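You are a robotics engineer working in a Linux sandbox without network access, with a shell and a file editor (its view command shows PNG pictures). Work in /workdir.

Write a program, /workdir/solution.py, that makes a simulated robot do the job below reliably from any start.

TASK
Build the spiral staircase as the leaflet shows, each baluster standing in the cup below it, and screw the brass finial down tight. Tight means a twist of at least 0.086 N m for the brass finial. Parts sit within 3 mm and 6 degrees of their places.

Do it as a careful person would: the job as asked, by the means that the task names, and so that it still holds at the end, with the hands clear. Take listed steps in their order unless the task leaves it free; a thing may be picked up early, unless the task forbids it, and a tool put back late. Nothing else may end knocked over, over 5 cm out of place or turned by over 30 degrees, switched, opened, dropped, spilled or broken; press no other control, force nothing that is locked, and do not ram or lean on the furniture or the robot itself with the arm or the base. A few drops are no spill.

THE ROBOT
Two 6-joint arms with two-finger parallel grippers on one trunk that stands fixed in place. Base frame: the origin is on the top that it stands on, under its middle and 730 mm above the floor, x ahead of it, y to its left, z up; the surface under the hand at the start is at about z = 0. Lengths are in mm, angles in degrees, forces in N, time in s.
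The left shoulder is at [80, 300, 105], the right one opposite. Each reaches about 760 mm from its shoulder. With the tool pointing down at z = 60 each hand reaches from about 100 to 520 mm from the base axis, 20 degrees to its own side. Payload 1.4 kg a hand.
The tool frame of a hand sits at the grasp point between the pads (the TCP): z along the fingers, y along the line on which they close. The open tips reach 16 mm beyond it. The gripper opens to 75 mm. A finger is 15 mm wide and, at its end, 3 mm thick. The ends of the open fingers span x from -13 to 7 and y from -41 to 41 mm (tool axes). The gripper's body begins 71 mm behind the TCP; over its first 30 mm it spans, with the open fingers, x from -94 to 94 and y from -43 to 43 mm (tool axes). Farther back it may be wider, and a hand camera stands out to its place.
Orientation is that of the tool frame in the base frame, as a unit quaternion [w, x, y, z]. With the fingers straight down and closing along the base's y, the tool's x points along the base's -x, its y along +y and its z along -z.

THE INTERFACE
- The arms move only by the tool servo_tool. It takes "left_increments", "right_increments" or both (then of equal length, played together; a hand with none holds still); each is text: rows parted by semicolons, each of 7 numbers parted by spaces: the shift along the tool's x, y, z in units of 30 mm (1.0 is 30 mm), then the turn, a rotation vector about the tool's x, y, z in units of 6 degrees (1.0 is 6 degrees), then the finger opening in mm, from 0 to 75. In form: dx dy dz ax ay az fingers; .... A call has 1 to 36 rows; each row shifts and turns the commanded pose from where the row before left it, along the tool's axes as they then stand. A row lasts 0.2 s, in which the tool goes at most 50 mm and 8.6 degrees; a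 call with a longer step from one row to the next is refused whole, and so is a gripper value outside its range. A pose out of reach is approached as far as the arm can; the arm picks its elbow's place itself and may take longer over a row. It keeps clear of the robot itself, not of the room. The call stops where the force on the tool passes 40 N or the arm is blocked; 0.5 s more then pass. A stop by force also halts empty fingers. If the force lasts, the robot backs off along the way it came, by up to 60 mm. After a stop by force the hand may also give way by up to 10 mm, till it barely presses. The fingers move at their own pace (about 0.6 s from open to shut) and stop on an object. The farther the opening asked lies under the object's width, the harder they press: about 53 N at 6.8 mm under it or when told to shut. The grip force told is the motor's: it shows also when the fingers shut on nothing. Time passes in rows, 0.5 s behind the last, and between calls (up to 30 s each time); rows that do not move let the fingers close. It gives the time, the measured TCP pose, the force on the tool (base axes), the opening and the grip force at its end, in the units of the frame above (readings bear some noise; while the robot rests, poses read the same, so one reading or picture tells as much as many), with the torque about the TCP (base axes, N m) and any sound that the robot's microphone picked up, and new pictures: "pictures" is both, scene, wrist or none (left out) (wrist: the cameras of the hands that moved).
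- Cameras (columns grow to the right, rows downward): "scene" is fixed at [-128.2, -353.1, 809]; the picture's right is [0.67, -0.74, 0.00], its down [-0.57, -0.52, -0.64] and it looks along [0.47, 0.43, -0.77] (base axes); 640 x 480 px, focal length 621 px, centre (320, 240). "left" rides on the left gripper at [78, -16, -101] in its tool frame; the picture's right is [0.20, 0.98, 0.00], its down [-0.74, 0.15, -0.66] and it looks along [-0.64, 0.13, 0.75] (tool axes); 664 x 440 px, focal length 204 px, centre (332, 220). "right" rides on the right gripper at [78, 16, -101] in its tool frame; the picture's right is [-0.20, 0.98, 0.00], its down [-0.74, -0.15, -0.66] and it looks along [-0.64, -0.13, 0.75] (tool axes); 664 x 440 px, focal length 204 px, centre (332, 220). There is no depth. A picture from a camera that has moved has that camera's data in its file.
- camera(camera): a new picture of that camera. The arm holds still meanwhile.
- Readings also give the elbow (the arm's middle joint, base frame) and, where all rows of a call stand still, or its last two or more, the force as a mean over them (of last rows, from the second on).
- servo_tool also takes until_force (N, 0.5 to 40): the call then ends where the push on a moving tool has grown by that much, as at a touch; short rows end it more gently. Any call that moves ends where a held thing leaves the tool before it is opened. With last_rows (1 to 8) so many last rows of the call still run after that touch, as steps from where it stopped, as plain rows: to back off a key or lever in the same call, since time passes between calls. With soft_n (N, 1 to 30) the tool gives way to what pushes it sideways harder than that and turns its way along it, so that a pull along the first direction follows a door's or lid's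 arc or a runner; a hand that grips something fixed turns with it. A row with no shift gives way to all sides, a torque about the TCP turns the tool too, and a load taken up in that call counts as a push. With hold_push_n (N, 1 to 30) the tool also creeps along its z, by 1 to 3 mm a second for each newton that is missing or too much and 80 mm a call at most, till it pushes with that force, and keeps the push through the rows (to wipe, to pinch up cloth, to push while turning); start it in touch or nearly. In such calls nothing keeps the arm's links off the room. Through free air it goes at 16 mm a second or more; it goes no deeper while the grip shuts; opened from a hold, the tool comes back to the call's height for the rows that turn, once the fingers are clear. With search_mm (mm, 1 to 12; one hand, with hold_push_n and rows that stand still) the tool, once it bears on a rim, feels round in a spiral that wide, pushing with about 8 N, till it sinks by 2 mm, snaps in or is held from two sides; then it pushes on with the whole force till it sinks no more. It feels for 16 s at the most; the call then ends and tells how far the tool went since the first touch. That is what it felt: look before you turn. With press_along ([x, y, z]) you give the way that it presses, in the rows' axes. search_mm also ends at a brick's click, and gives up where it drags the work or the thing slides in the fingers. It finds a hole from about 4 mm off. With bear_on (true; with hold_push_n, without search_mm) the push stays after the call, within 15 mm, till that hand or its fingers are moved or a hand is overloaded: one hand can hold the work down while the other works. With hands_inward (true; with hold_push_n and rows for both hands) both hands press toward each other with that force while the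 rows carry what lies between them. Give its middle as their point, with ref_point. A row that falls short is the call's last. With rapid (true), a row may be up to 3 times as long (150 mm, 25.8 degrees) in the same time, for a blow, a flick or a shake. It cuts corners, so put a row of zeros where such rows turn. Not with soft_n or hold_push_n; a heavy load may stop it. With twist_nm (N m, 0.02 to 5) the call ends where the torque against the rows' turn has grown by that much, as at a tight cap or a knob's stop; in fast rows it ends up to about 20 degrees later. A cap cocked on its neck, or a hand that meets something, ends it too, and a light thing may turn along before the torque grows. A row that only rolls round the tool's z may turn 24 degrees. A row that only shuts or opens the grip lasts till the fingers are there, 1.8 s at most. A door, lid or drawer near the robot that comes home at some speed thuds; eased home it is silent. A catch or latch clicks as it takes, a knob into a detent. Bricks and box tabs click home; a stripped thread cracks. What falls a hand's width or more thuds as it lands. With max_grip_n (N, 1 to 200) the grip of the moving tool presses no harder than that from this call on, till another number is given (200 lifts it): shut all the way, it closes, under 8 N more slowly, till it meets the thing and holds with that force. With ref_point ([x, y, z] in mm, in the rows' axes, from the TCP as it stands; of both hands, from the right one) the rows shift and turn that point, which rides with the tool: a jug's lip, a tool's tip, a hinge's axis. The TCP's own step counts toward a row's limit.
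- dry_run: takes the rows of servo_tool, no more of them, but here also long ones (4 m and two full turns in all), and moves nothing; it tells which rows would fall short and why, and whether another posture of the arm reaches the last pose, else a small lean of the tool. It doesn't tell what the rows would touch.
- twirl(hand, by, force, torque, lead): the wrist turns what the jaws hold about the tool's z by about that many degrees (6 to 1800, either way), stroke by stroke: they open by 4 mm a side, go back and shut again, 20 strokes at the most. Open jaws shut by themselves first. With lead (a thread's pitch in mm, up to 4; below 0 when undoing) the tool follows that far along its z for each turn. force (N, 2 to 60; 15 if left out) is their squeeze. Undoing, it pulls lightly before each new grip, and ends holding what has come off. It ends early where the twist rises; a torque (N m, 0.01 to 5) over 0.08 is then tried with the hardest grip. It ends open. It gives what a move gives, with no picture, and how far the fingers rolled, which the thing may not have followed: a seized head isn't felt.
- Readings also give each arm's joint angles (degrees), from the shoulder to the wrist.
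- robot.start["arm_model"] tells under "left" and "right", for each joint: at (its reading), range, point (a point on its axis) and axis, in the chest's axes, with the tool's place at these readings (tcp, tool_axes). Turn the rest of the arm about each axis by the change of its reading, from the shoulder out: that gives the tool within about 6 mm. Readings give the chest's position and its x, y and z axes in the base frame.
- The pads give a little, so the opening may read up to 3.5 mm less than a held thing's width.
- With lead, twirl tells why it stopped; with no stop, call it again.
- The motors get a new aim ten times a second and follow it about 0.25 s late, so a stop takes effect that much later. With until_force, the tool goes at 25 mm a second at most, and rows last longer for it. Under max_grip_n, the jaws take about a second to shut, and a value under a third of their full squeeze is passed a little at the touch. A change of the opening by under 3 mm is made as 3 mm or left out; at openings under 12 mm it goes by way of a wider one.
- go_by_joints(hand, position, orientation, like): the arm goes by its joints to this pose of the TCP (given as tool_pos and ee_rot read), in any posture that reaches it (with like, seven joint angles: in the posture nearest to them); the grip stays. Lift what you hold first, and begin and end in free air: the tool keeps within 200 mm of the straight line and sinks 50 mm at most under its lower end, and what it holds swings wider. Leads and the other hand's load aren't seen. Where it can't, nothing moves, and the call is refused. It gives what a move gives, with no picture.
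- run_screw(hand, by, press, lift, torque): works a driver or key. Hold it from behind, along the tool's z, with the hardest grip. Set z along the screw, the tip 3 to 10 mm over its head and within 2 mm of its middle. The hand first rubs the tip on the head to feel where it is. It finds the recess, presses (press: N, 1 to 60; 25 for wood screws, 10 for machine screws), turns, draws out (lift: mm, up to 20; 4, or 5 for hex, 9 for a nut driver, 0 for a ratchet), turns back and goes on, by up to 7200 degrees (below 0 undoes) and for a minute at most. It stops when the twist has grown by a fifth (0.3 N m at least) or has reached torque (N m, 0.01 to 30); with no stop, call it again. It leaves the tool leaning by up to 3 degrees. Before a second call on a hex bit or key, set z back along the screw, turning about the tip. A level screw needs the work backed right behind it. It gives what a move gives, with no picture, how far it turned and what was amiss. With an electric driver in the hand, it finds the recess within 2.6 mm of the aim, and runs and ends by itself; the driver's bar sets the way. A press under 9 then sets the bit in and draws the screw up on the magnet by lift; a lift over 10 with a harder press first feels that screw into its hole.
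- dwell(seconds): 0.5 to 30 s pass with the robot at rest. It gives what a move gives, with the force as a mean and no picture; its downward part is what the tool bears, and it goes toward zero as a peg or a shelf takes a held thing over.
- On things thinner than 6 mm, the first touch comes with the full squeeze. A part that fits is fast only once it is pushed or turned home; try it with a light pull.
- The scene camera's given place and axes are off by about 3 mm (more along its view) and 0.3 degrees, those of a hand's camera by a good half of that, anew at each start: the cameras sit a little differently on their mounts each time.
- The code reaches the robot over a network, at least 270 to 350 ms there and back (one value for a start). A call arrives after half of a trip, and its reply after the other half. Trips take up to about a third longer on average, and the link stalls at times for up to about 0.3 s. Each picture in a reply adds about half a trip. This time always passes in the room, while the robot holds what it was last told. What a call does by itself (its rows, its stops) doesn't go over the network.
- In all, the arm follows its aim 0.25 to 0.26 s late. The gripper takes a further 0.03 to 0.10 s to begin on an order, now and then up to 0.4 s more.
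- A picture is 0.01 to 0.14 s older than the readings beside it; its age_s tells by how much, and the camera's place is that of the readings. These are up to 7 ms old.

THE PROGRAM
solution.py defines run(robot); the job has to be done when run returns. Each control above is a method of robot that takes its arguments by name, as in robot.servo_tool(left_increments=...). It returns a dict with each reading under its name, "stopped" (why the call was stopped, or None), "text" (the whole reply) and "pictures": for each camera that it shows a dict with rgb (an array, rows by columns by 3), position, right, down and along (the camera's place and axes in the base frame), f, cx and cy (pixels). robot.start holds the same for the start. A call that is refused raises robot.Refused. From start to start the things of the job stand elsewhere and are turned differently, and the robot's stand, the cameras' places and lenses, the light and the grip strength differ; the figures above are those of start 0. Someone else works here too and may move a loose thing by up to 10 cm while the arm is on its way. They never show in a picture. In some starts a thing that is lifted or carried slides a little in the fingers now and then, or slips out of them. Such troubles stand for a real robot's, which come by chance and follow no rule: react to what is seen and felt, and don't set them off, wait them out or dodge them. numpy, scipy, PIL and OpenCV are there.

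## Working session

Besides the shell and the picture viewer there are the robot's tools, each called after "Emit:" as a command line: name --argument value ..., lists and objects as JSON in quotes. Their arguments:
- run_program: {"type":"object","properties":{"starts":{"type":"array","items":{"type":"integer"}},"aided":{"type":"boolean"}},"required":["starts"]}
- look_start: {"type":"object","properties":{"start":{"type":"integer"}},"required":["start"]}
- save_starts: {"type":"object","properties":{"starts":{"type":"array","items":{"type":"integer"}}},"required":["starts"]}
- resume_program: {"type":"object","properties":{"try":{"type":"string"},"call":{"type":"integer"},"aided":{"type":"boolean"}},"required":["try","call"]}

Start 0 reads:
time_s: 0.0
left_tool_pos: [398.2, 294.2, 116.2]
left_ee_rot: [-0.005, -0.003, 1.0, -0.006]
left_contact_force: [-0.1, 1.0, 0.3]
left_ft_torque: [-0.04, -0.01, 0.02]
left_opening: 75.0
left_gripper_force: 0.1
left_joint angles: [0.5, 25.3, 0.0, 75.6, 79.7, 89.3, 0.9]
left_elbow: [193.0, 299.1, 344.0]
right_tool_pos: [398.2, -294.4, 122.1]
right_ee_rot: [-0.011, 0.003, 1.0, 0.006]
right_contact_force: [0.9, 0.5, 0.8]
right_ft_torque: [0.03, -0.02, 0.03]
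right_opening: 75.0
right_gripper_force: 0.1
right_joint angles: [0.5, 26.0, 0.0, 73.5, 81.8, 89.3, 0.7]
right_elbow: [196.0, -299.2, 341.8]
chest position: [0.0, 0.1, 104.9]
chest axes: [[1.0, 0.0, 0.0], [0.0, 1.0, 0.0], [0.0, 0.0, 1.0]]
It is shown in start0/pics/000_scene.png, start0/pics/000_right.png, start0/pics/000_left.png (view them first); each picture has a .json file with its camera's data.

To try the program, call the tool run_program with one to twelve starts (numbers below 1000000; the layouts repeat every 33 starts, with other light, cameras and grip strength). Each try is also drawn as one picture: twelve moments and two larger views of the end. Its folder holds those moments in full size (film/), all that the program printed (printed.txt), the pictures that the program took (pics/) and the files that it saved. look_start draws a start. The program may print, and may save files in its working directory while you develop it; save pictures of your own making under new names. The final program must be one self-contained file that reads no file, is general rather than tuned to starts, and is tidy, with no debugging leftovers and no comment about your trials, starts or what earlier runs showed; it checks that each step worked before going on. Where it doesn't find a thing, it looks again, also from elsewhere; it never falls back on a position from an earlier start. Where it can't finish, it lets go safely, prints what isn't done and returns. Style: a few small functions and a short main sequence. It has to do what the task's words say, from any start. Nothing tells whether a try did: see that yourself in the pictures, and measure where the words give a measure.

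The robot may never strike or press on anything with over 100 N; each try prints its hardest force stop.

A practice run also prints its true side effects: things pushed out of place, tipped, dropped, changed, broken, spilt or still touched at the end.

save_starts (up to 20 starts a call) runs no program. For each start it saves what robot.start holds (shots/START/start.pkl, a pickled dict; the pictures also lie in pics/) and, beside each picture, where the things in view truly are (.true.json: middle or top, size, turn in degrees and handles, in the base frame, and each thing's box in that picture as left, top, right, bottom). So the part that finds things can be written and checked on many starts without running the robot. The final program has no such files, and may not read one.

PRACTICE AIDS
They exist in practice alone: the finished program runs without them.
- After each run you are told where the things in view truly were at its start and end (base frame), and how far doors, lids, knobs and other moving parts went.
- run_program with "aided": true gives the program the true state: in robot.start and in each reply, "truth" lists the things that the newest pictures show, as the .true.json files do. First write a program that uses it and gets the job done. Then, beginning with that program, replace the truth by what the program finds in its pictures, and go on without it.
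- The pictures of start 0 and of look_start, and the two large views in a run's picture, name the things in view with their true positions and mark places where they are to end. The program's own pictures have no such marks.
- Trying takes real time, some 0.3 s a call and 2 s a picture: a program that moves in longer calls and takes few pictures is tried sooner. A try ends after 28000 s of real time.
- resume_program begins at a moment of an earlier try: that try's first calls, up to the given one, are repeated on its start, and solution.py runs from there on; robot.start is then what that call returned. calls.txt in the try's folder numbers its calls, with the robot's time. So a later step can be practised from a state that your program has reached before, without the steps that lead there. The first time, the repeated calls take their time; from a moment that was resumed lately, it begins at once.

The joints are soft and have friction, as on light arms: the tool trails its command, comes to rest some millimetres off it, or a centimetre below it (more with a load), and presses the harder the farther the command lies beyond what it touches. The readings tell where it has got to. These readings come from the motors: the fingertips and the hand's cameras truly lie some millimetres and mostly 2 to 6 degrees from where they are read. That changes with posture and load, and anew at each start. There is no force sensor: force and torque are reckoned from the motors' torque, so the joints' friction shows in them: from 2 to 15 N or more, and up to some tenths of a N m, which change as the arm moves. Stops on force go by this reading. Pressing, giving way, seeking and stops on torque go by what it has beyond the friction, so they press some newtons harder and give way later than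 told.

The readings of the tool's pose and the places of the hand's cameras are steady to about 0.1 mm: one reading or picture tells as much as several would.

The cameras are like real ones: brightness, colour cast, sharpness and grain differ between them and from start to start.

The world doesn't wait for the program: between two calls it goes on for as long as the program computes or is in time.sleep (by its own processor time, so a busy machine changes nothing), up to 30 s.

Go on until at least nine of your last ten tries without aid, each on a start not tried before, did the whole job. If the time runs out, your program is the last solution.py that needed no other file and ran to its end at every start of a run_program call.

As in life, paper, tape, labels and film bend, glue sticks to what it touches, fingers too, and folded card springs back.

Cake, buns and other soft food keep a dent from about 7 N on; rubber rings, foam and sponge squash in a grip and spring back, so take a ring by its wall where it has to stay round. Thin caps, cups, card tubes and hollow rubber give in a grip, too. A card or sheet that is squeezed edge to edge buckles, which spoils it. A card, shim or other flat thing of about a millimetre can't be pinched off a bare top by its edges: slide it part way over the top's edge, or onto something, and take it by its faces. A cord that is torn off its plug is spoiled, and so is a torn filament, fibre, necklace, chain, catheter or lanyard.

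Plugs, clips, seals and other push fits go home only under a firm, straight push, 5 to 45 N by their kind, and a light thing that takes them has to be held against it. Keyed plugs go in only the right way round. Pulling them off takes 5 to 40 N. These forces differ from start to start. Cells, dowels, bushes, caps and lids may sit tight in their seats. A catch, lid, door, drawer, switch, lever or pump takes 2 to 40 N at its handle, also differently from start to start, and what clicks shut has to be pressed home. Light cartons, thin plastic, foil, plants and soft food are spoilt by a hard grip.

```bash
cd /workdir; ls -laR . | head -50; for f in start0/pics/*.json; do echo $f; cat $f; echo; done; nproc; free -g; python3 -c "import cv2, scipy, numpy; print(cv2.__version__, scipy.__version__, numpy.__version__)"; python3 --version
```

```text
.:
total 16
drwxr-xr-x  4 agent agent 4096 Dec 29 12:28 .
drwxr-xr-x 22 root  root  4096 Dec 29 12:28 ..
drwxr-xr-x  2 agent agent 4096 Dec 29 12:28 pics
drwxr-xr-x  3 agent agent 4096 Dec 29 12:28 start0

./pics:
total 8
drwxr-xr-x 2 agent agent 4096 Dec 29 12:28 .
drwxr-xr-x 4 agent agent 4096 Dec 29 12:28 ..

./start0:
total 12
drwxr-xr-x 3 agent agent 4096 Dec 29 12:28 .
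drwxr-xr-x 4 agent agent 4096 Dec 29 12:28 ..
drwxr-xr-x 2 agent agent 4096 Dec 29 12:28 pics

./start0/pics:
total 1360
drwxr-xr-x 2 agent agent   4096 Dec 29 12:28 .
drwxr-xr-x 3 agent agent   4096 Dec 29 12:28 ..
-rw-r--r-- 1 agent agent    196 Jan  1  1970 000_left.json
-rw-r--r-- 1 agent agent 391948 Jan  1  1970 000_left.png
-rw-r--r-- 1 agent agent    197 Jan  1  1970 000_right.json
-rw-r--r-- 1 agent agent 481321 Jan  1  1970 000_right.png
-rw-r--r-- 1 agent agent    197 Jan  1  1970 000_scene.json
-rw-r--r-- 1 agent agent 493704 Jan  1  1970 000_scene.png
start0/pics/000_left.json
{"position": [321.5, 277.8, 218.1], "right": [-0.2106, 0.9775, -0.0098], "down": [0.7442, 0.1668, 0.6468], "along": [0.6338, 0.1289, -0.7626], "f": 204.1, "cx": 332.0, "cy": 220.0, "age_s": 0.031}
start0/pics/000_right.json
{"position": [323.3, -279.7, 224.7], "right": [0.2073, 0.9782, 0.0071], "down": [0.7512, -0.1639, 0.6394], "along": [0.6267, -0.1272, -0.7689], "f": 204.1, "cx": 332.0, "cy": 220.0, "age_s": 0.049}
start0/pics/000_scene.json
{"position": [-128.2, -353.1, 809.0], "right": [0.6749, -0.7379, 0.0], "down": [-0.5666, -0.5182, -0.6407], "along": [0.4727, 0.4324, -0.7678], "f": 621.2, "cx": 320.0, "cy": 240.0, "age_s": 0.049}
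2
               total        used        free      shared  buff/cache   available
Mem:               3           0           3           0           0           3
Swap:              0           0           0
4.12.0 1.16.1 2.3.5
Python 3.13.15
```

View /workdir/start0/pics/000_scene.png

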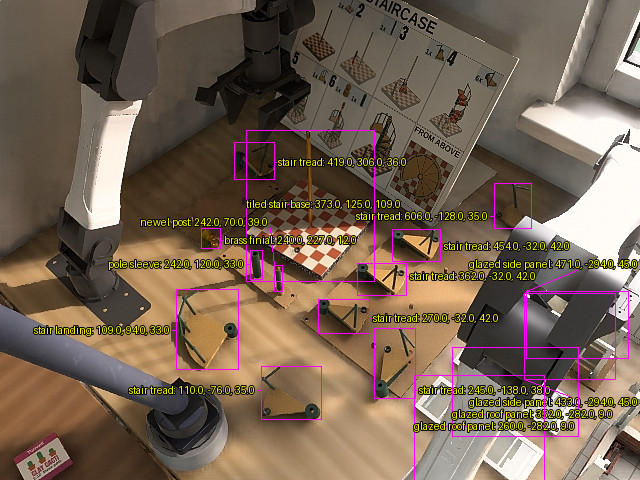

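View /workdir/start0/pics/000_right.png

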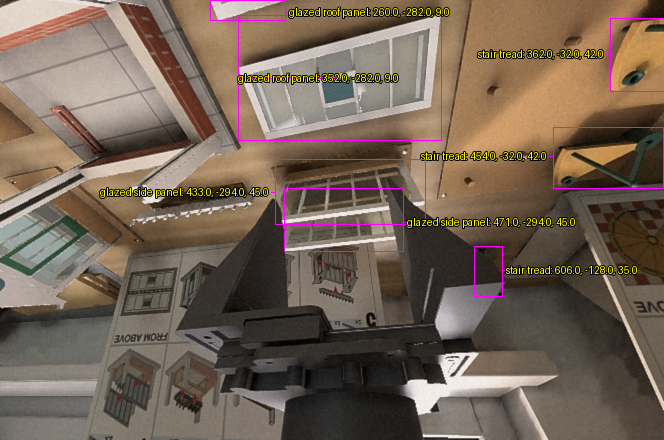

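View /workdir/start0/pics/000_left.png

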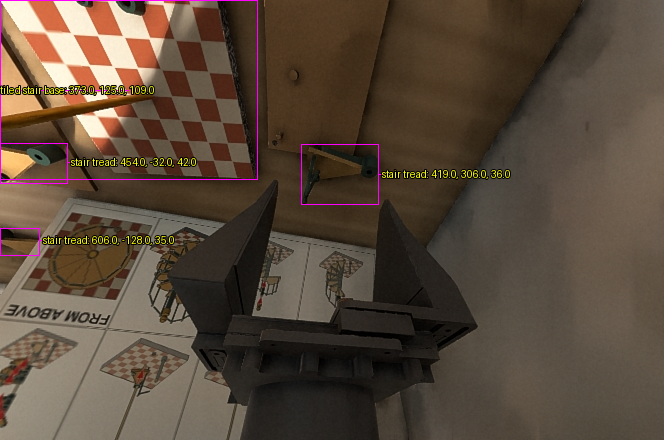

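Emit:
save_starts --starts '[0,1,2,3,4,5,6,7,8,9,10,11,12,13,14,15,16,17,18,19]'

```text
shots/0: start.pkl, pics/000_scene.true.json, pics/000_right.true.json, pics/000_left.true.json
shots/1: start.pkl, pics/000_scene.true.json, pics/000_right.true.json, pics/000_left.true.json
shots/2: start.pkl, pics/000_scene.true.json, pics/000_right.true.json, pics/000_left.true.json
shots/3: start.pkl, pics/000_scene.true.json, pics/000_right.true.json, pics/000_left.true.json
shots/4: start.pkl, pics/000_scene.true.json, pics/000_right.true.json, pics/000_left.true.json
shots/5: start.pkl, pics/000_scene.true.json, pics/000_right.true.json, pics/000_left.true.json
shots/6: start.pkl, pics/000_scene.true.json, pics/000_right.true.json, pics/000_left.true.json
shots/7: start.pkl, pics/000_scene.true.json, pics/000_right.true.json, pics/000_left.true.json
shots/8: start.pkl, pics/000_scene.true.json, pics/000_right.true.json, pics/000_left.true.json
shots/9: start.pkl, pics/000_scene.true.json, pics/000_right.true.json, pics/000_left.true.json
shots/10: start.pkl, pics/000_scene.true.json, pics/000_right.true.json, pics/000_left.true.json
shots/11: start.pkl, pics/000_scene.true.json, pics/000_right.true.json, pics/000_left.true.json
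shots/12: start.pkl, pics/000_scene.true.json, pics/000_right.true.json, pics/000_left.true.json
shots/13: start.pkl, pics/000_scene.true.json, pics/000_right.true.json, pics/000_left.true.json
shots/14: start.pkl, pics/000_scene.true.json, pics/000_right.true.json, pics/000_left.true.json
shots/15: start.pkl, pics/000_scene.true.json, pics/000_right.true.json, pics/000_left.true.json
shots/16: start.pkl, pics/000_scene.true.json, pics/000_right.true.json, pics/000_left.true.json
shots/17: start.pkl, pics/000_scene.true.json, pics/000_right.true.json, pics/000_left.true.json
shots/18: start.pkl, pics/000_scene.true.json, pics/000_right.true.json, pics/000_left.true.json
shots/19: start.pkl, pics/000_scene.true.json, pics/000_right.true.json, pics/000_left.true.json
```

```bash
cd /workdir; ls -R . | head -60
```

```text
.:
pics
shots
start0

./pics:

./shots:
0
1
10
11
12
13
14
15
16
17
18
19
2
3
4
5
6
7
8
9

./shots/0:
pics
start.pkl

./shots/0/pics:
000_left.json
000_left.png
000_left.true.json
000_right.json
000_right.png
000_right.true.json
000_scene.json
000_scene.png
000_scene.true.json

./shots/1:
pics
start.pkl

./shots/1/pics:
000_left.json
000_left.png
000_left.true.json
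000_right.json
000_right.png
000_right.true.json
000_scene.json
000_scene.png
000_scene.true.json

./shots/10:
```

Emit:
save_starts --starts '[20,21,22,23,24,25,26,27,28,29,30,31,32]'

```text
shots/20: start.pkl, pics/000_scene.true.json, pics/000_right.true.json, pics/000_left.true.json
shots/21: start.pkl, pics/000_scene.true.json, pics/000_right.true.json, pics/000_left.true.json
shots/22: start.pkl, pics/000_scene.true.json, pics/000_right.true.json, pics/000_left.true.json
shots/23: start.pkl, pics/000_scene.true.json, pics/000_right.true.json, pics/000_left.true.json
shots/24: start.pkl, pics/000_scene.true.json, pics/000_right.true.json, pics/000_left.true.json
shots/25: start.pkl, pics/000_scene.true.json, pics/000_right.true.json, pics/000_left.true.json
shots/26: start.pkl, pics/000_scene.true.json, pics/000_right.true.json, pics/000_left.true.json
shots/27: start.pkl, pics/000_scene.true.json, pics/000_right.true.json, pics/000_left.true.json
shots/28: start.pkl, pics/000_scene.true.json, pics/000_right.true.json, pics/000_left.true.json
shots/29: start.pkl, pics/000_scene.true.json, pics/000_right.true.json, pics/000_left.true.json
shots/30: start.pkl, pics/000_scene.true.json, pics/000_right.true.json, pics/000_left.true.json
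shots/31: start.pkl, pics/000_scene.true.json, pics/000_right.true.json, pics/000_left.true.json
shots/32: start.pkl, pics/000_scene.true.json, pics/000_right.true.json, pics/000_left.true.json
```

```bash
cd /workdir; cat shots/0/pics/000_scene.true.json; echo; python3 -c "
import pickle
d=pickle.load(open('shots/0/start.pkl','rb'))
for k,v in d.items():
    if k=='pictures':
        for c,p in v.items(): print(c,{a:(b if a!='rgb' else b.shape) for a,b in p.items()})
    else: print(k,':',v)
"
```

```text
{"time_s": 0.0, "things": [{"name": "tiled stair base", "centre": [373.0, 125.0, 109.0], "size": [156.0, 156.0, 218.0], "yaw": -83.0, "tilt": 0, "foot_top_z": [0.0, 218.0], "box": [246, 130, 374, 281]}, {"name": "stair tread", "centre": [270.0, -32.0, 42.0], "size": [77.0, 65.0, 73.0], "yaw": -90.0, "tilt": 0, "foot_top_z": [5.0, 78.0], "box": [318, 299, 369, 333]}, {"name": "stair tread", "centre": [245.0, -138.0, 38.0], "size": [77.0, 65.0, 73.0], "yaw": -1.0, "tilt": 18, "foot_top_z": [-8.0, 85.0], "box": [374, 328, 415, 398]}, {"name": "stair tread", "centre": [362.0, -32.0, 42.0], "size": [77.0, 65.0, 73.0], "yaw": -90.0, "tilt": 0, "foot_top_z": [5.0, 78.0], "box": [357, 263, 406, 295]}, {"name": "stair tread", "centre": [110.0, -76.0, 35.0], "size": [77.0, 65.0, 73.0], "yaw": 100.0, "tilt": 17, "foot_top_z": [-11.0, 80.0], "box": [261, 366, 321, 419]}, {"name": "stair tread", "centre": [454.0, -32.0, 42.0], "size": [77.0, 65.0, 73.0], "yaw": -90.0, "tilt": 0, "foot_top_z": [5.0, 78.0], "box": [392, 229, 440, 261]}, {"name": "stair tread", "centre": [606.0, -128.0, 35.0], "size": [77.0, 65.0, 73.0], "yaw": 47.0, "tilt": 17, "foot_top_z": [-11.0, 80.0], "box": [494, 183, 531, 228]}, {"name": "stair tread", "centre": [419.0, 306.0, 36.0], "size": [77.0, 65.0, 73.0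], "yaw": -98.0, "tilt": 23, "foot_top_z": [-11.0, 83.0], "box": [234, 142, 274, 179]}, {"name": "stair landing", "centre": [109.0, 94.0, 33.0], "size": [77.0, 94.0, 73.0], "yaw": 107.0, "tilt": 11, "foot_top_z": [-12.0, 78.0], "box": [176, 289, 238, 369]}, {"name": "pole sleeve", "centre": [242.0, 120.0, 33.0], "size": [13.0, 13.0, 56.0], "yaw": -90.0, "tilt": 0, "foot_top_z": [5.0, 61.0], "box": [250, 250, 262, 279]}, {"name": "newel post", "centre": [242.0, 70.0, 39.0], "size": [9.0, 9.0, 68.0], "yaw": -90.0, "tilt": 0, "foot_top_z": [5.0, 73.0], "box": [274, 265, 282, 291]}, {"name": "brass finial", "centre": [240.0, 227.0, 12.0], "size": [18.0, 18.0, 34.0], "yaw": -90.0, "tilt": 115, "foot_top_z": [-4.0, 27.0], "box": [201, 228, 220, 248]}, {"name": "glazed side panel", "centre": [433.0, -294.0, 45.0], "size": [140.0, 4.0, 80.0], "yaw": -90.0, "tilt": 0, "foot_top_z": [5.0, 85.0], "box": [524, 293, 615, 379]}, {"name": "glazed side panel", "centre": [471.0, -294.0, 45.0], "size": [140.0, 4.0, 80.0], "yaw": -90.0, "tilt": 0, "foot_top_z": [5.0, 85.0], "box": [526, 291, 628, 358]}, {"name": "glazed roof panel", "centre": [352.0, -282.0, 9.0], "size": [164.0, 62.0, 17.0], "yaw": -90.0, "tilt": 0, "foot_top_z": [0.0, 17.0], "box": [452, 347, 578, 436]}, {"name": "glazed roof panel", "centre": [260.0, -282.0, 9.0], "size": [164.0, 62.0, 17.0], "yaw": -90.0, "tilt": 0, "foot_top_z": [0.0, 17.0], "box": [414, 375, 544, 480]}]}
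stopped : None
text : time_s: 0.0
left_tool_pos: [398.2, 294.2, 116.2]
left_ee_rot: [-0.005, -0.003, 1.0, -0.006]
left_contact_force: [-0.1, 1.0, 0.3]
left_ft_torque: [-0.04, -0.01, 0.02]
left_opening: 75.0
left_gripper_force: 0.1
left_joint angles: [0.5, 25.3, 0.0, 75.6, 79.7, 89.3, 0.9]
left_elbow: [193.0, 299.1, 344.0]
right_tool_pos: [398.2, -294.4, 122.1]
right_ee_rot: [-0.011, 0.003, 1.0, 0.006]
right_contact_force: [0.9, 0.5, 0.8]
right_ft_torque: [0.03, -0.02, 0.03]
right_opening: 75.0
right_gripper_force: 0.1
right_joint angles: [0.5, 26.0, 0.0, 73.5, 81.8, 89.3, 0.7]
right_elbow: [196.0, -299.2, 341.8]
chest position: [0.0, 0.1, 104.9]
chest axes: [[1.0, 0.0, 0.0], [0.0, 1.0, 0.0], [0.0, 0.0, 1.0]]
time_s : 0.0
left_tool_pos : [398.2, 294.2, 116.2]
left_ee_rot : [-0.005, -0.003, 1.0, -0.006]
left_contact_force : [-0.1, 1.0, 0.3]
left_ft_torque : [-0.04, -0.01, 0.02]
left_opening : 75.0
left_gripper_force : 0.1
left_joint angles : [0.5, 25.3, 0.0, 75.6, 79.7, 89.3, 0.9]
left_elbow : [193.0, 299.1, 344.0]
right_tool_pos : [398.2, -294.4, 122.1]
right_ee_rot : [-0.011, 0.003, 1.0, 0.006]
right_contact_force : [0.9, 0.5, 0.8]
right_ft_torque : [0.03, -0.02, 0.03]
right_opening : 75.0
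right_gripper_force : 0.1
right_joint angles : [0.5, 26.0, 0.0, 73.5, 81.8, 89.3, 0.7]
right_elbow : [196.0, -299.2, 341.8]
chest position : [0.0, 0.1, 104.9]
chest axes : [[1.0, 0.0, 0.0], [0.0, 1.0, 0.0], [0.0, 0.0, 1.0]]
scene {'position': array([-128.2, -353.1,  809. ]), 'right': array([ 0.6749, -0.7379,  0.    ]), 'down': array([-0.5666, -0.5182, -0.6407]), 'along': array([ 0.4727,  0.4324, -0.7678]), 'f': 621.2, 'cx': 320.0, 'cy': 240.0, 'age_s': 0.049, 'rgb': (480, 640, 3)}
right {'position': array([ 323.3, -279.7,  224.7]), 'right': array([0.2073, 0.9782, 0.0071]), 'down': array([ 0.7512, -0.1639,  0.6394]), 'along': array([ 0.6267, -0.1272, -0.7689]), 'f': 204.1, 'cx': 332.0, 'cy': 220.0, 'age_s': 0.049, 'rgb': (440, 664, 3)}
left {'position': array([321.5, 277.8, 218.1]), 'right': array([-0.2106,  0.9775, -0.0098]), 'down': array([0.7442, 0.1668, 0.6468]), 'along': array([ 0.6338,  0.1289, -0.7626]), 'f': 204.1, 'cx': 332.0, 'cy': 220.0, 'age_s': 0.031, 'rgb': (440, 664, 3)}
arm_model : {'left': {'at': [0.52, 25.32, 0.0, 75.61, 79.68, 89.32, 0.91], 'range': [[-148.0, 173.0], [-88.0, 118.0], [0.0, 0.0], [2.0, 175.0], [-88.0, 88.0], [2.0, 178.0], [-118.0, 118.0]], 'point': [[60.0, 300.0, -40.9], [80.0, 299.8, 0.0], [80.0, 299.8, 0.0], [192.9, 298.8, 238.7], [444.8, 296.5, 251.1], [483.5, 296.2, 176.7], [443.7, 296.1, 141.8]], 'axis': [[0.0, 0.0, -1.0], [0.009, 1.0, 0.0], [0.0, 0.0, 0.0], [0.009, 1.0, 0.0], [0.009, 1.0, 0.0], [0.9999, -0.009, -0.0106], [0.0107, 0.0118, 0.9999]], 'slides': [False, False, False, False, False, False, False], 'tcp': [398.3, 294.3, 11.3], 'tool_axes': [[-0.9999, -0.0069, 0.0108], [-0.007, 0.9999, -0.0117], [-0.0107, -0.0118, -0.9999]]}, 'right': {'at': [0.47, 25.96, 0.0, 73.48, 81.75, 89.29, 0.75], 'range': [[-148.0, 173.0], [-88.0, 118.0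], [0.0, 0.0], [2.0, 175.0], [-88.0, 88.0], [2.0, 178.0], [-118.0, 118.0]], 'point': [[60.0, -300.0, -40.9], [80.0, -299.8, 0.0], [80.0, -299.8, 0.0], [195.5, -298.9, 237.4], [447.1, -296.8, 256.4], [485.0, -296.5, 181.6], [444.8, -296.4, 147.2]], 'axis': [[0.0, 0.0, 1.0], [-0.0082, 1.0, 0.0], [0.0, 0.0, 0.0], [-0.0082, 1.0, 0.0], [-0.0082, 1.0, 0.0], [-0.9998, -0.0082, 0.0207], [-0.0208, 0.0122, -0.9997]], 'slides': [False, False, False, False, False, False, False], 'tcp': [398.1, -294.6, 17.1], 'tool_axes': [[-0.9998, 0.0048, 0.0209], [0.0051, 0.9999, 0.0121], [-0.0208, 0.0122, -0.9997]]}}
```

View /workdir/shots/0/pics/000_scene.png

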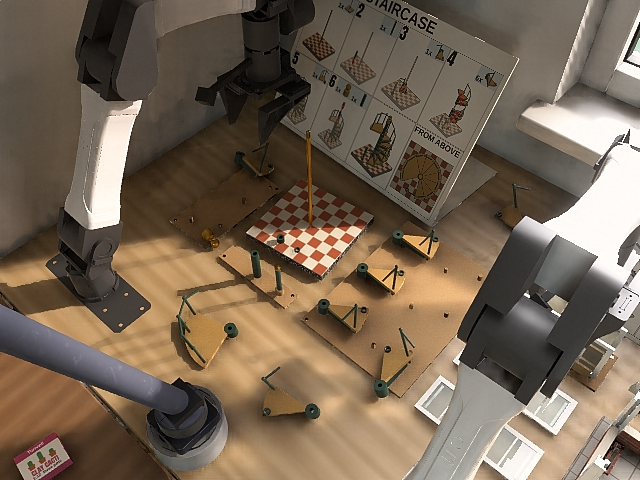

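```bash
cd /workdir; mkdir -p tmp; python3 -c "
from PIL import Image
for k in range(0,33,6):
    W=Image.new('RGB',(1920,960))
    for i in range(6):
        if k+i<33: W.paste(Image.open(f'shots/{k+i}/pics/000_scene.png'),((i%3)*640,(i//3)*480))
    W.save(f'tmp/m{k}.png')
"
python3 -c "
import json
for s in range(33):
    T={}
    for c in ['scene','left','right']:
        for t in json.load(open(f'shots/{s}/pics/000_{c}.true.json'))['things']:
            T[(t['name'],tuple(t['centre']))]=t
    print('---',s, json.load(open(f'shots/{s}/pics/000_scene.json'))['position'])
    if s<6:
      for k,t in T.items():
        print('  ',t['name'],t['centre'],t['size'],t['yaw'],t['tilt'])
"
```

```text
--- 0 [-128.2, -353.1, 809.0]
   tiled stair base [373.0, 125.0, 109.0] [156.0, 156.0, 218.0] -83.0 0
   stair tread [270.0, -32.0, 42.0] [77.0, 65.0, 73.0] -90.0 0
   stair tread [245.0, -138.0, 38.0] [77.0, 65.0, 73.0] -1.0 18
   stair tread [362.0, -32.0, 42.0] [77.0, 65.0, 73.0] -90.0 0
   stair tread [110.0, -76.0, 35.0] [77.0, 65.0, 73.0] 100.0 17
   stair tread [454.0, -32.0, 42.0] [77.0, 65.0, 73.0] -90.0 0
   stair tread [606.0, -128.0, 35.0] [77.0, 65.0, 73.0] 47.0 17
   stair tread [419.0, 306.0, 36.0] [77.0, 65.0, 73.0] -98.0 23
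   stair landing [109.0, 94.0, 33.0] [77.0, 94.0, 73.0] 107.0 11
   pole sleeve [242.0, 120.0, 33.0] [13.0, 13.0, 56.0] -90.0 0
   newel post [242.0, 70.0, 39.0] [9.0, 9.0, 68.0] -90.0 0
   brass finial [240.0, 227.0, 12.0] [18.0, 18.0, 34.0] -90.0 115
   glazed side panel [433.0, -294.0, 45.0] [140.0, 4.0, 80.0] -90.0 0
   glazed side panel [471.0, -294.0, 45.0] [140.0, 4.0, 80.0] -90.0 0
   glazed roof panel [352.0, -282.0, 9.0] [164.0, 62.0, 17.0] -90.0 0
   glazed roof panel [260.0, -282.0, 9.0] [164.0, 62.0, 17.0] -90.0 0
--- 1 [-68.1, 125.8, 1098.6]
   tiled stair base [376.0, 416.0, 109.0] [156.0, 156.0, 218.0] 90.0 0
   stair tread [270.0, 268.0, 42.0] [77.0, 65.0, 73.0] -90.0 0
   stair tread [144.0, 606.0, 35.0] [77.0, 65.0, 73.0] 114.0 17
   stair tread [365.0, 283.0, 40.0] [77.0, 65.0, 73.0] 8.0 17
   stair tread [142.0, 222.0, 35.0] [77.0, 65.0, 73.0] 80.0 17
   stair tread [454.0, 268.0, 42.0] [77.0, 65.0, 73.0] -90.0 0
   stair tread [460.0, 154.0, 42.0] [77.0, 65.0, 73.0] -161.0 0
   stair tread [111.0, 435.0, 35.0] [77.0, 65.0, 73.0] -160.0 17
   stair landing [369.0, 568.0, 42.0] [77.0, 94.0, 73.0] 90.0 0
   pole sleeve [242.0, 420.0, 33.0] [13.0, 13.0, 56.0] -90.0 0
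   newel post [242.0, 370.0, 39.0] [9.0, 9.0, 68.0] -90.0 0
   brass finial [236.0, 627.0, 11.0] [18.0, 18.0, 34.0] 82.0 111
   door gable [435.0, -354.0, 74.0] [127.0, 4.0, 139.0] 0.0 0
   potting bench [312.0, -375.0, 22.0] [120.0, 40.0, 44.0] -90.0 0
   crested ridge [445.0, -190.0, 21.0] [168.0, 4.0, 32.0] -90.0 0
   cactus house footing [320.0, -190.0, 56.0] [184.0, 136.0, 112.0] -90.0 0
--- 2 [-315.1, -700.7, 953.3]
   tiled stair base [359.0, 420.0, 109.0] [156.0, 156.0, 218.0] -83.0 0
   stair tread [222.0, 257.0, 38.0] [77.0, 65.0, 73.0] -122.0 12
   stair tread [97.0, 486.0, 35.0] [77.0, 65.0, 73.0] 105.0 17
   stair tread [362.0, 268.0, 42.0] [77.0, 65.0, 73.0] -90.0 0
   stair tread [324.0, 153.0, 40.0] [77.0, 65.0, 73.0] -90.0 17
   stair tread [454.0, 268.0, 42.0] [77.0, 65.0, 73.0] -90.0 0
   stair tread [603.0, 175.0, 35.0] [77.0, 65.0, 73.0] 31.0 17
   stair tread [181.0, 683.0, 35.0] [77.0, 65.0, 73.0] -69.0 17
   stair landing [397.0, 666.0, 33.0] [77.0, 94.0, 73.0] 122.0 11
   pole sleeve [242.0, 420.0, 33.0] [13.0, 13.0, 56.0] -90.0 0
   newel post [242.0, 370.0, 39.0] [9.0, 9.0, 68.0] -90.0 0
   brass finial [203.0, 581.0, 9.0] [18.0, 18.0, 34.0] 21.0 93
   door gable [435.0, -354.0, 74.0] [127.0, 4.0, 139.0] 0.0 0
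   potting bench [312.0, -375.0, 22.0] [120.0, 40.0, 44.0] -90.0 0
   crested ridge [445.0, -190.0, 21.0] [168.0, 4.0, 32.0] -90.0 0
   cactus house footing [320.0, -190.0, 56.0] [184.0, 136.0, 112.0] -90.0 0
--- 3 [-171.9, 510.1, 1497.8]
   tiled stair base [386.0, 533.0, 109.0] [156.0, 156.0, 218.0] -70.0 0
   stair tread [270.0, 368.0, 42.0] [77.0, 65.0, 73.0] -90.0 0
   stair tread [73.0, 457.0, 35.0] [77.0, 65.0, 73.0] 2.0 17
   stair tread [134.0, 578.0, 35.0] [77.0, 65.0, 73.0] 131.0 17
   stair tread [275.0, 257.0, 42.0] [77.0, 65.0, 73.0] -84.0 0
   stair tread [454.0, 376.0, 40.0] [77.0, 65.0, 73.0] 22.0 17
   stair tread [454.0, 271.0, 42.0] [77.0, 65.0, 73.0] -90.0 0
   stair tread [182.0, 796.0, 35.0] [77.0, 65.0, 73.0] 30.0 17
   stair landing [415.0, 705.0, 34.0] [77.0, 94.0, 73.0] -172.0 7
   pole sleeve [242.0, 520.0, 33.0] [13.0, 13.0, 56.0] -90.0 0
   newel post [242.0, 470.0, 39.0] [9.0, 9.0, 68.0] -90.0 0
   brass finial [151.0, 454.0, 9.0] [18.0, 18.0, 34.0] -165.0 93
   potting bench [312.0, -275.0, 22.0] [120.0, 40.0, 44.0] -90.0 0
   door gable [435.0, -254.0, 74.0] [127.0, 4.0, 139.0] 0.0 0
   blue cactus planter [243.0, -231.0, 17.0] [52.0, 32.0, 34.0] -87.0 0
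   cactus house footing [320.0, -90.0, 56.0] [184.0, 136.0, 112.0] -90.0 0
--- 4 [-163.9, 317.4, 1307.6]
   tiled stair base [354.0, 216.0, 109.0] [156.0, 156.0, 218.0] -97.0 0
   stair tread [170.0, 255.0, 35.0] [77.0, 65.0, 73.0] -81.0 17
   stair tread [171.0, 152.0, 35.0] [77.0, 65.0, 73.0] -61.0 17
   stair tread [362.0, 68.0, 42.0] [77.0, 65.0, 73.0] -90.0 0
   stair tread [362.0, -29.0, 42.0] [77.0, 65.0, 73.0] -90.0 0
   stair tread [454.0, 68.0, 42.0] [77.0, 65.0, 73.0] -90.0 0
   stair tread [515.0, -44.0, 37.0] [77.0, 65.0, 73.0] 36.0 18
   stair tread [156.0, 414.0, 35.0] [77.0, 65.0, 73.0] -133.0 17
   stair landing [429.0, 437.0, 35.0] [77.0, 94.0, 73.0] 106.0 6
   pole sleeve [242.0, 220.0, 33.0] [13.0, 13.0, 56.0] -90.0 0
   newel post [242.0, 170.0, 39.0] [9.0, 9.0, 68.0] -90.0 0
   brass finial [482.0, 155.0, 9.0] [18.0, 18.0, 34.0] 27.0 93
   glazed side panel [433.0, -194.0, 45.0] [140.0, 4.0, 80.0] -90.0 0
   glazed side panel [471.0, -194.0, 45.0] [140.0, 4.0, 80.0] -90.0 0
   crested ridge [445.0, -390.0, 21.0] [168.0, 4.0, 32.0] -90.0 0
   cactus house footing [320.0, -390.0, 56.0] [184.0, 136.0, 112.0] -90.0 0
--- 5 [-167.1, 43.6, 1454.3]
   tiled stair base [400.0, 507.0, 109.0] [156.0, 156.0, 218.0] -88.0 0
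   stair tread [127.0, 424.0, 35.0] [77.0, 65.0, 73.0] -124.0 17
   stair tread [210.0, 266.0, 37.0] [77.0, 65.0, 73.0] -166.0 18
   stair tread [362.0, 368.0, 42.0] [77.0, 65.0, 73.0] -90.0 0
   stair tread [362.0, 271.0, 42.0] [77.0, 65.0, 73.0] -90.0 0
   stair tread [318.0, 727.0, 37.0] [77.0, 65.0, 73.0] 103.0 18
   stair tread [575.0, 228.0, 35.0] [77.0, 65.0, 73.0] -178.0 17
   stair tread [164.0, 551.0, 35.0] [77.0, 65.0, 73.0] -112.0 17
   stair landing [451.0, 679.0, 33.0] [77.0, 94.0, 73.0] 16.0 11
   pole sleeve [242.0, 520.0, 33.0] [13.0, 13.0, 56.0] -90.0 0
   newel post [242.0, 470.0, 39.0] [9.0, 9.0, 68.0] -90.0 0
   brass finial [133.0, 670.0, 9.0] [18.0, 18.0, 34.0] -153.0 93
   potting bench [312.0, -275.0, 22.0] [120.0, 40.0, 44.0] -90.0 0
   door gable [435.0, -254.0, 74.0] [127.0, 4.0, 139.0] 0.0 0
   blue cactus planter [243.0, -231.0, 17.0] [52.0, 32.0, 34.0] -87.0 0
   glazed side panel [433.0, 106.0, 45.0] [140.0, 4.0, 80.0] -90.0 0
--- 6 [-29.4, -1042.5, 532.0]
--- 7 [-268.3, -505.6, 643.4]
--- 8 [-445.8, -1592.4, 1282.1]
--- 9 [-99.9, 117.6, 1348.5]
--- 10 [-46.9, -330.6, 871.1]
--- 11 [85.9, -190.5, 1001.6]
--- 12 [-54.8, -419.8, 863.2]
--- 13 [-600.1, -1074.8, 1040.8]
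--- 14 [22.8, -175.9, 1058.1]
--- 15 [-142.7, -561.4, 738.8]
--- 16 [-82.5, -398.5, 825.9]
--- 17 [-32.7, 291.6, 987.5]
--- 18 [-225.4, -514.6, 664.4]
--- 19 [19.2, 29.5, 985.1]
--- 20 [-71.3, -145.8, 992.1]
--- 21 [-112.4, 224.5, 1314.7]
--- 22 [-96.3, 27.4, 980.3]
--- 23 [90.0, 323.7, 963.6]
--- 24 [31.1, -62.9, 975.2]
--- 25 [-55.2, 25.2, 1412.5]
--- 26 [-325.5, -654.7, 477.7]
--- 27 [-62.1, -165.4, 1367.2]
--- 28 [-80.1, -603.1, 689.8]
--- 29 [-251.8, -511.5, 718.9]
--- 30 [-37.3, 192.8, 1382.9]
--- 31 [-303.4, -596.9, 517.4]
--- 32 [-78.5, -524.8, 1222.8]
```

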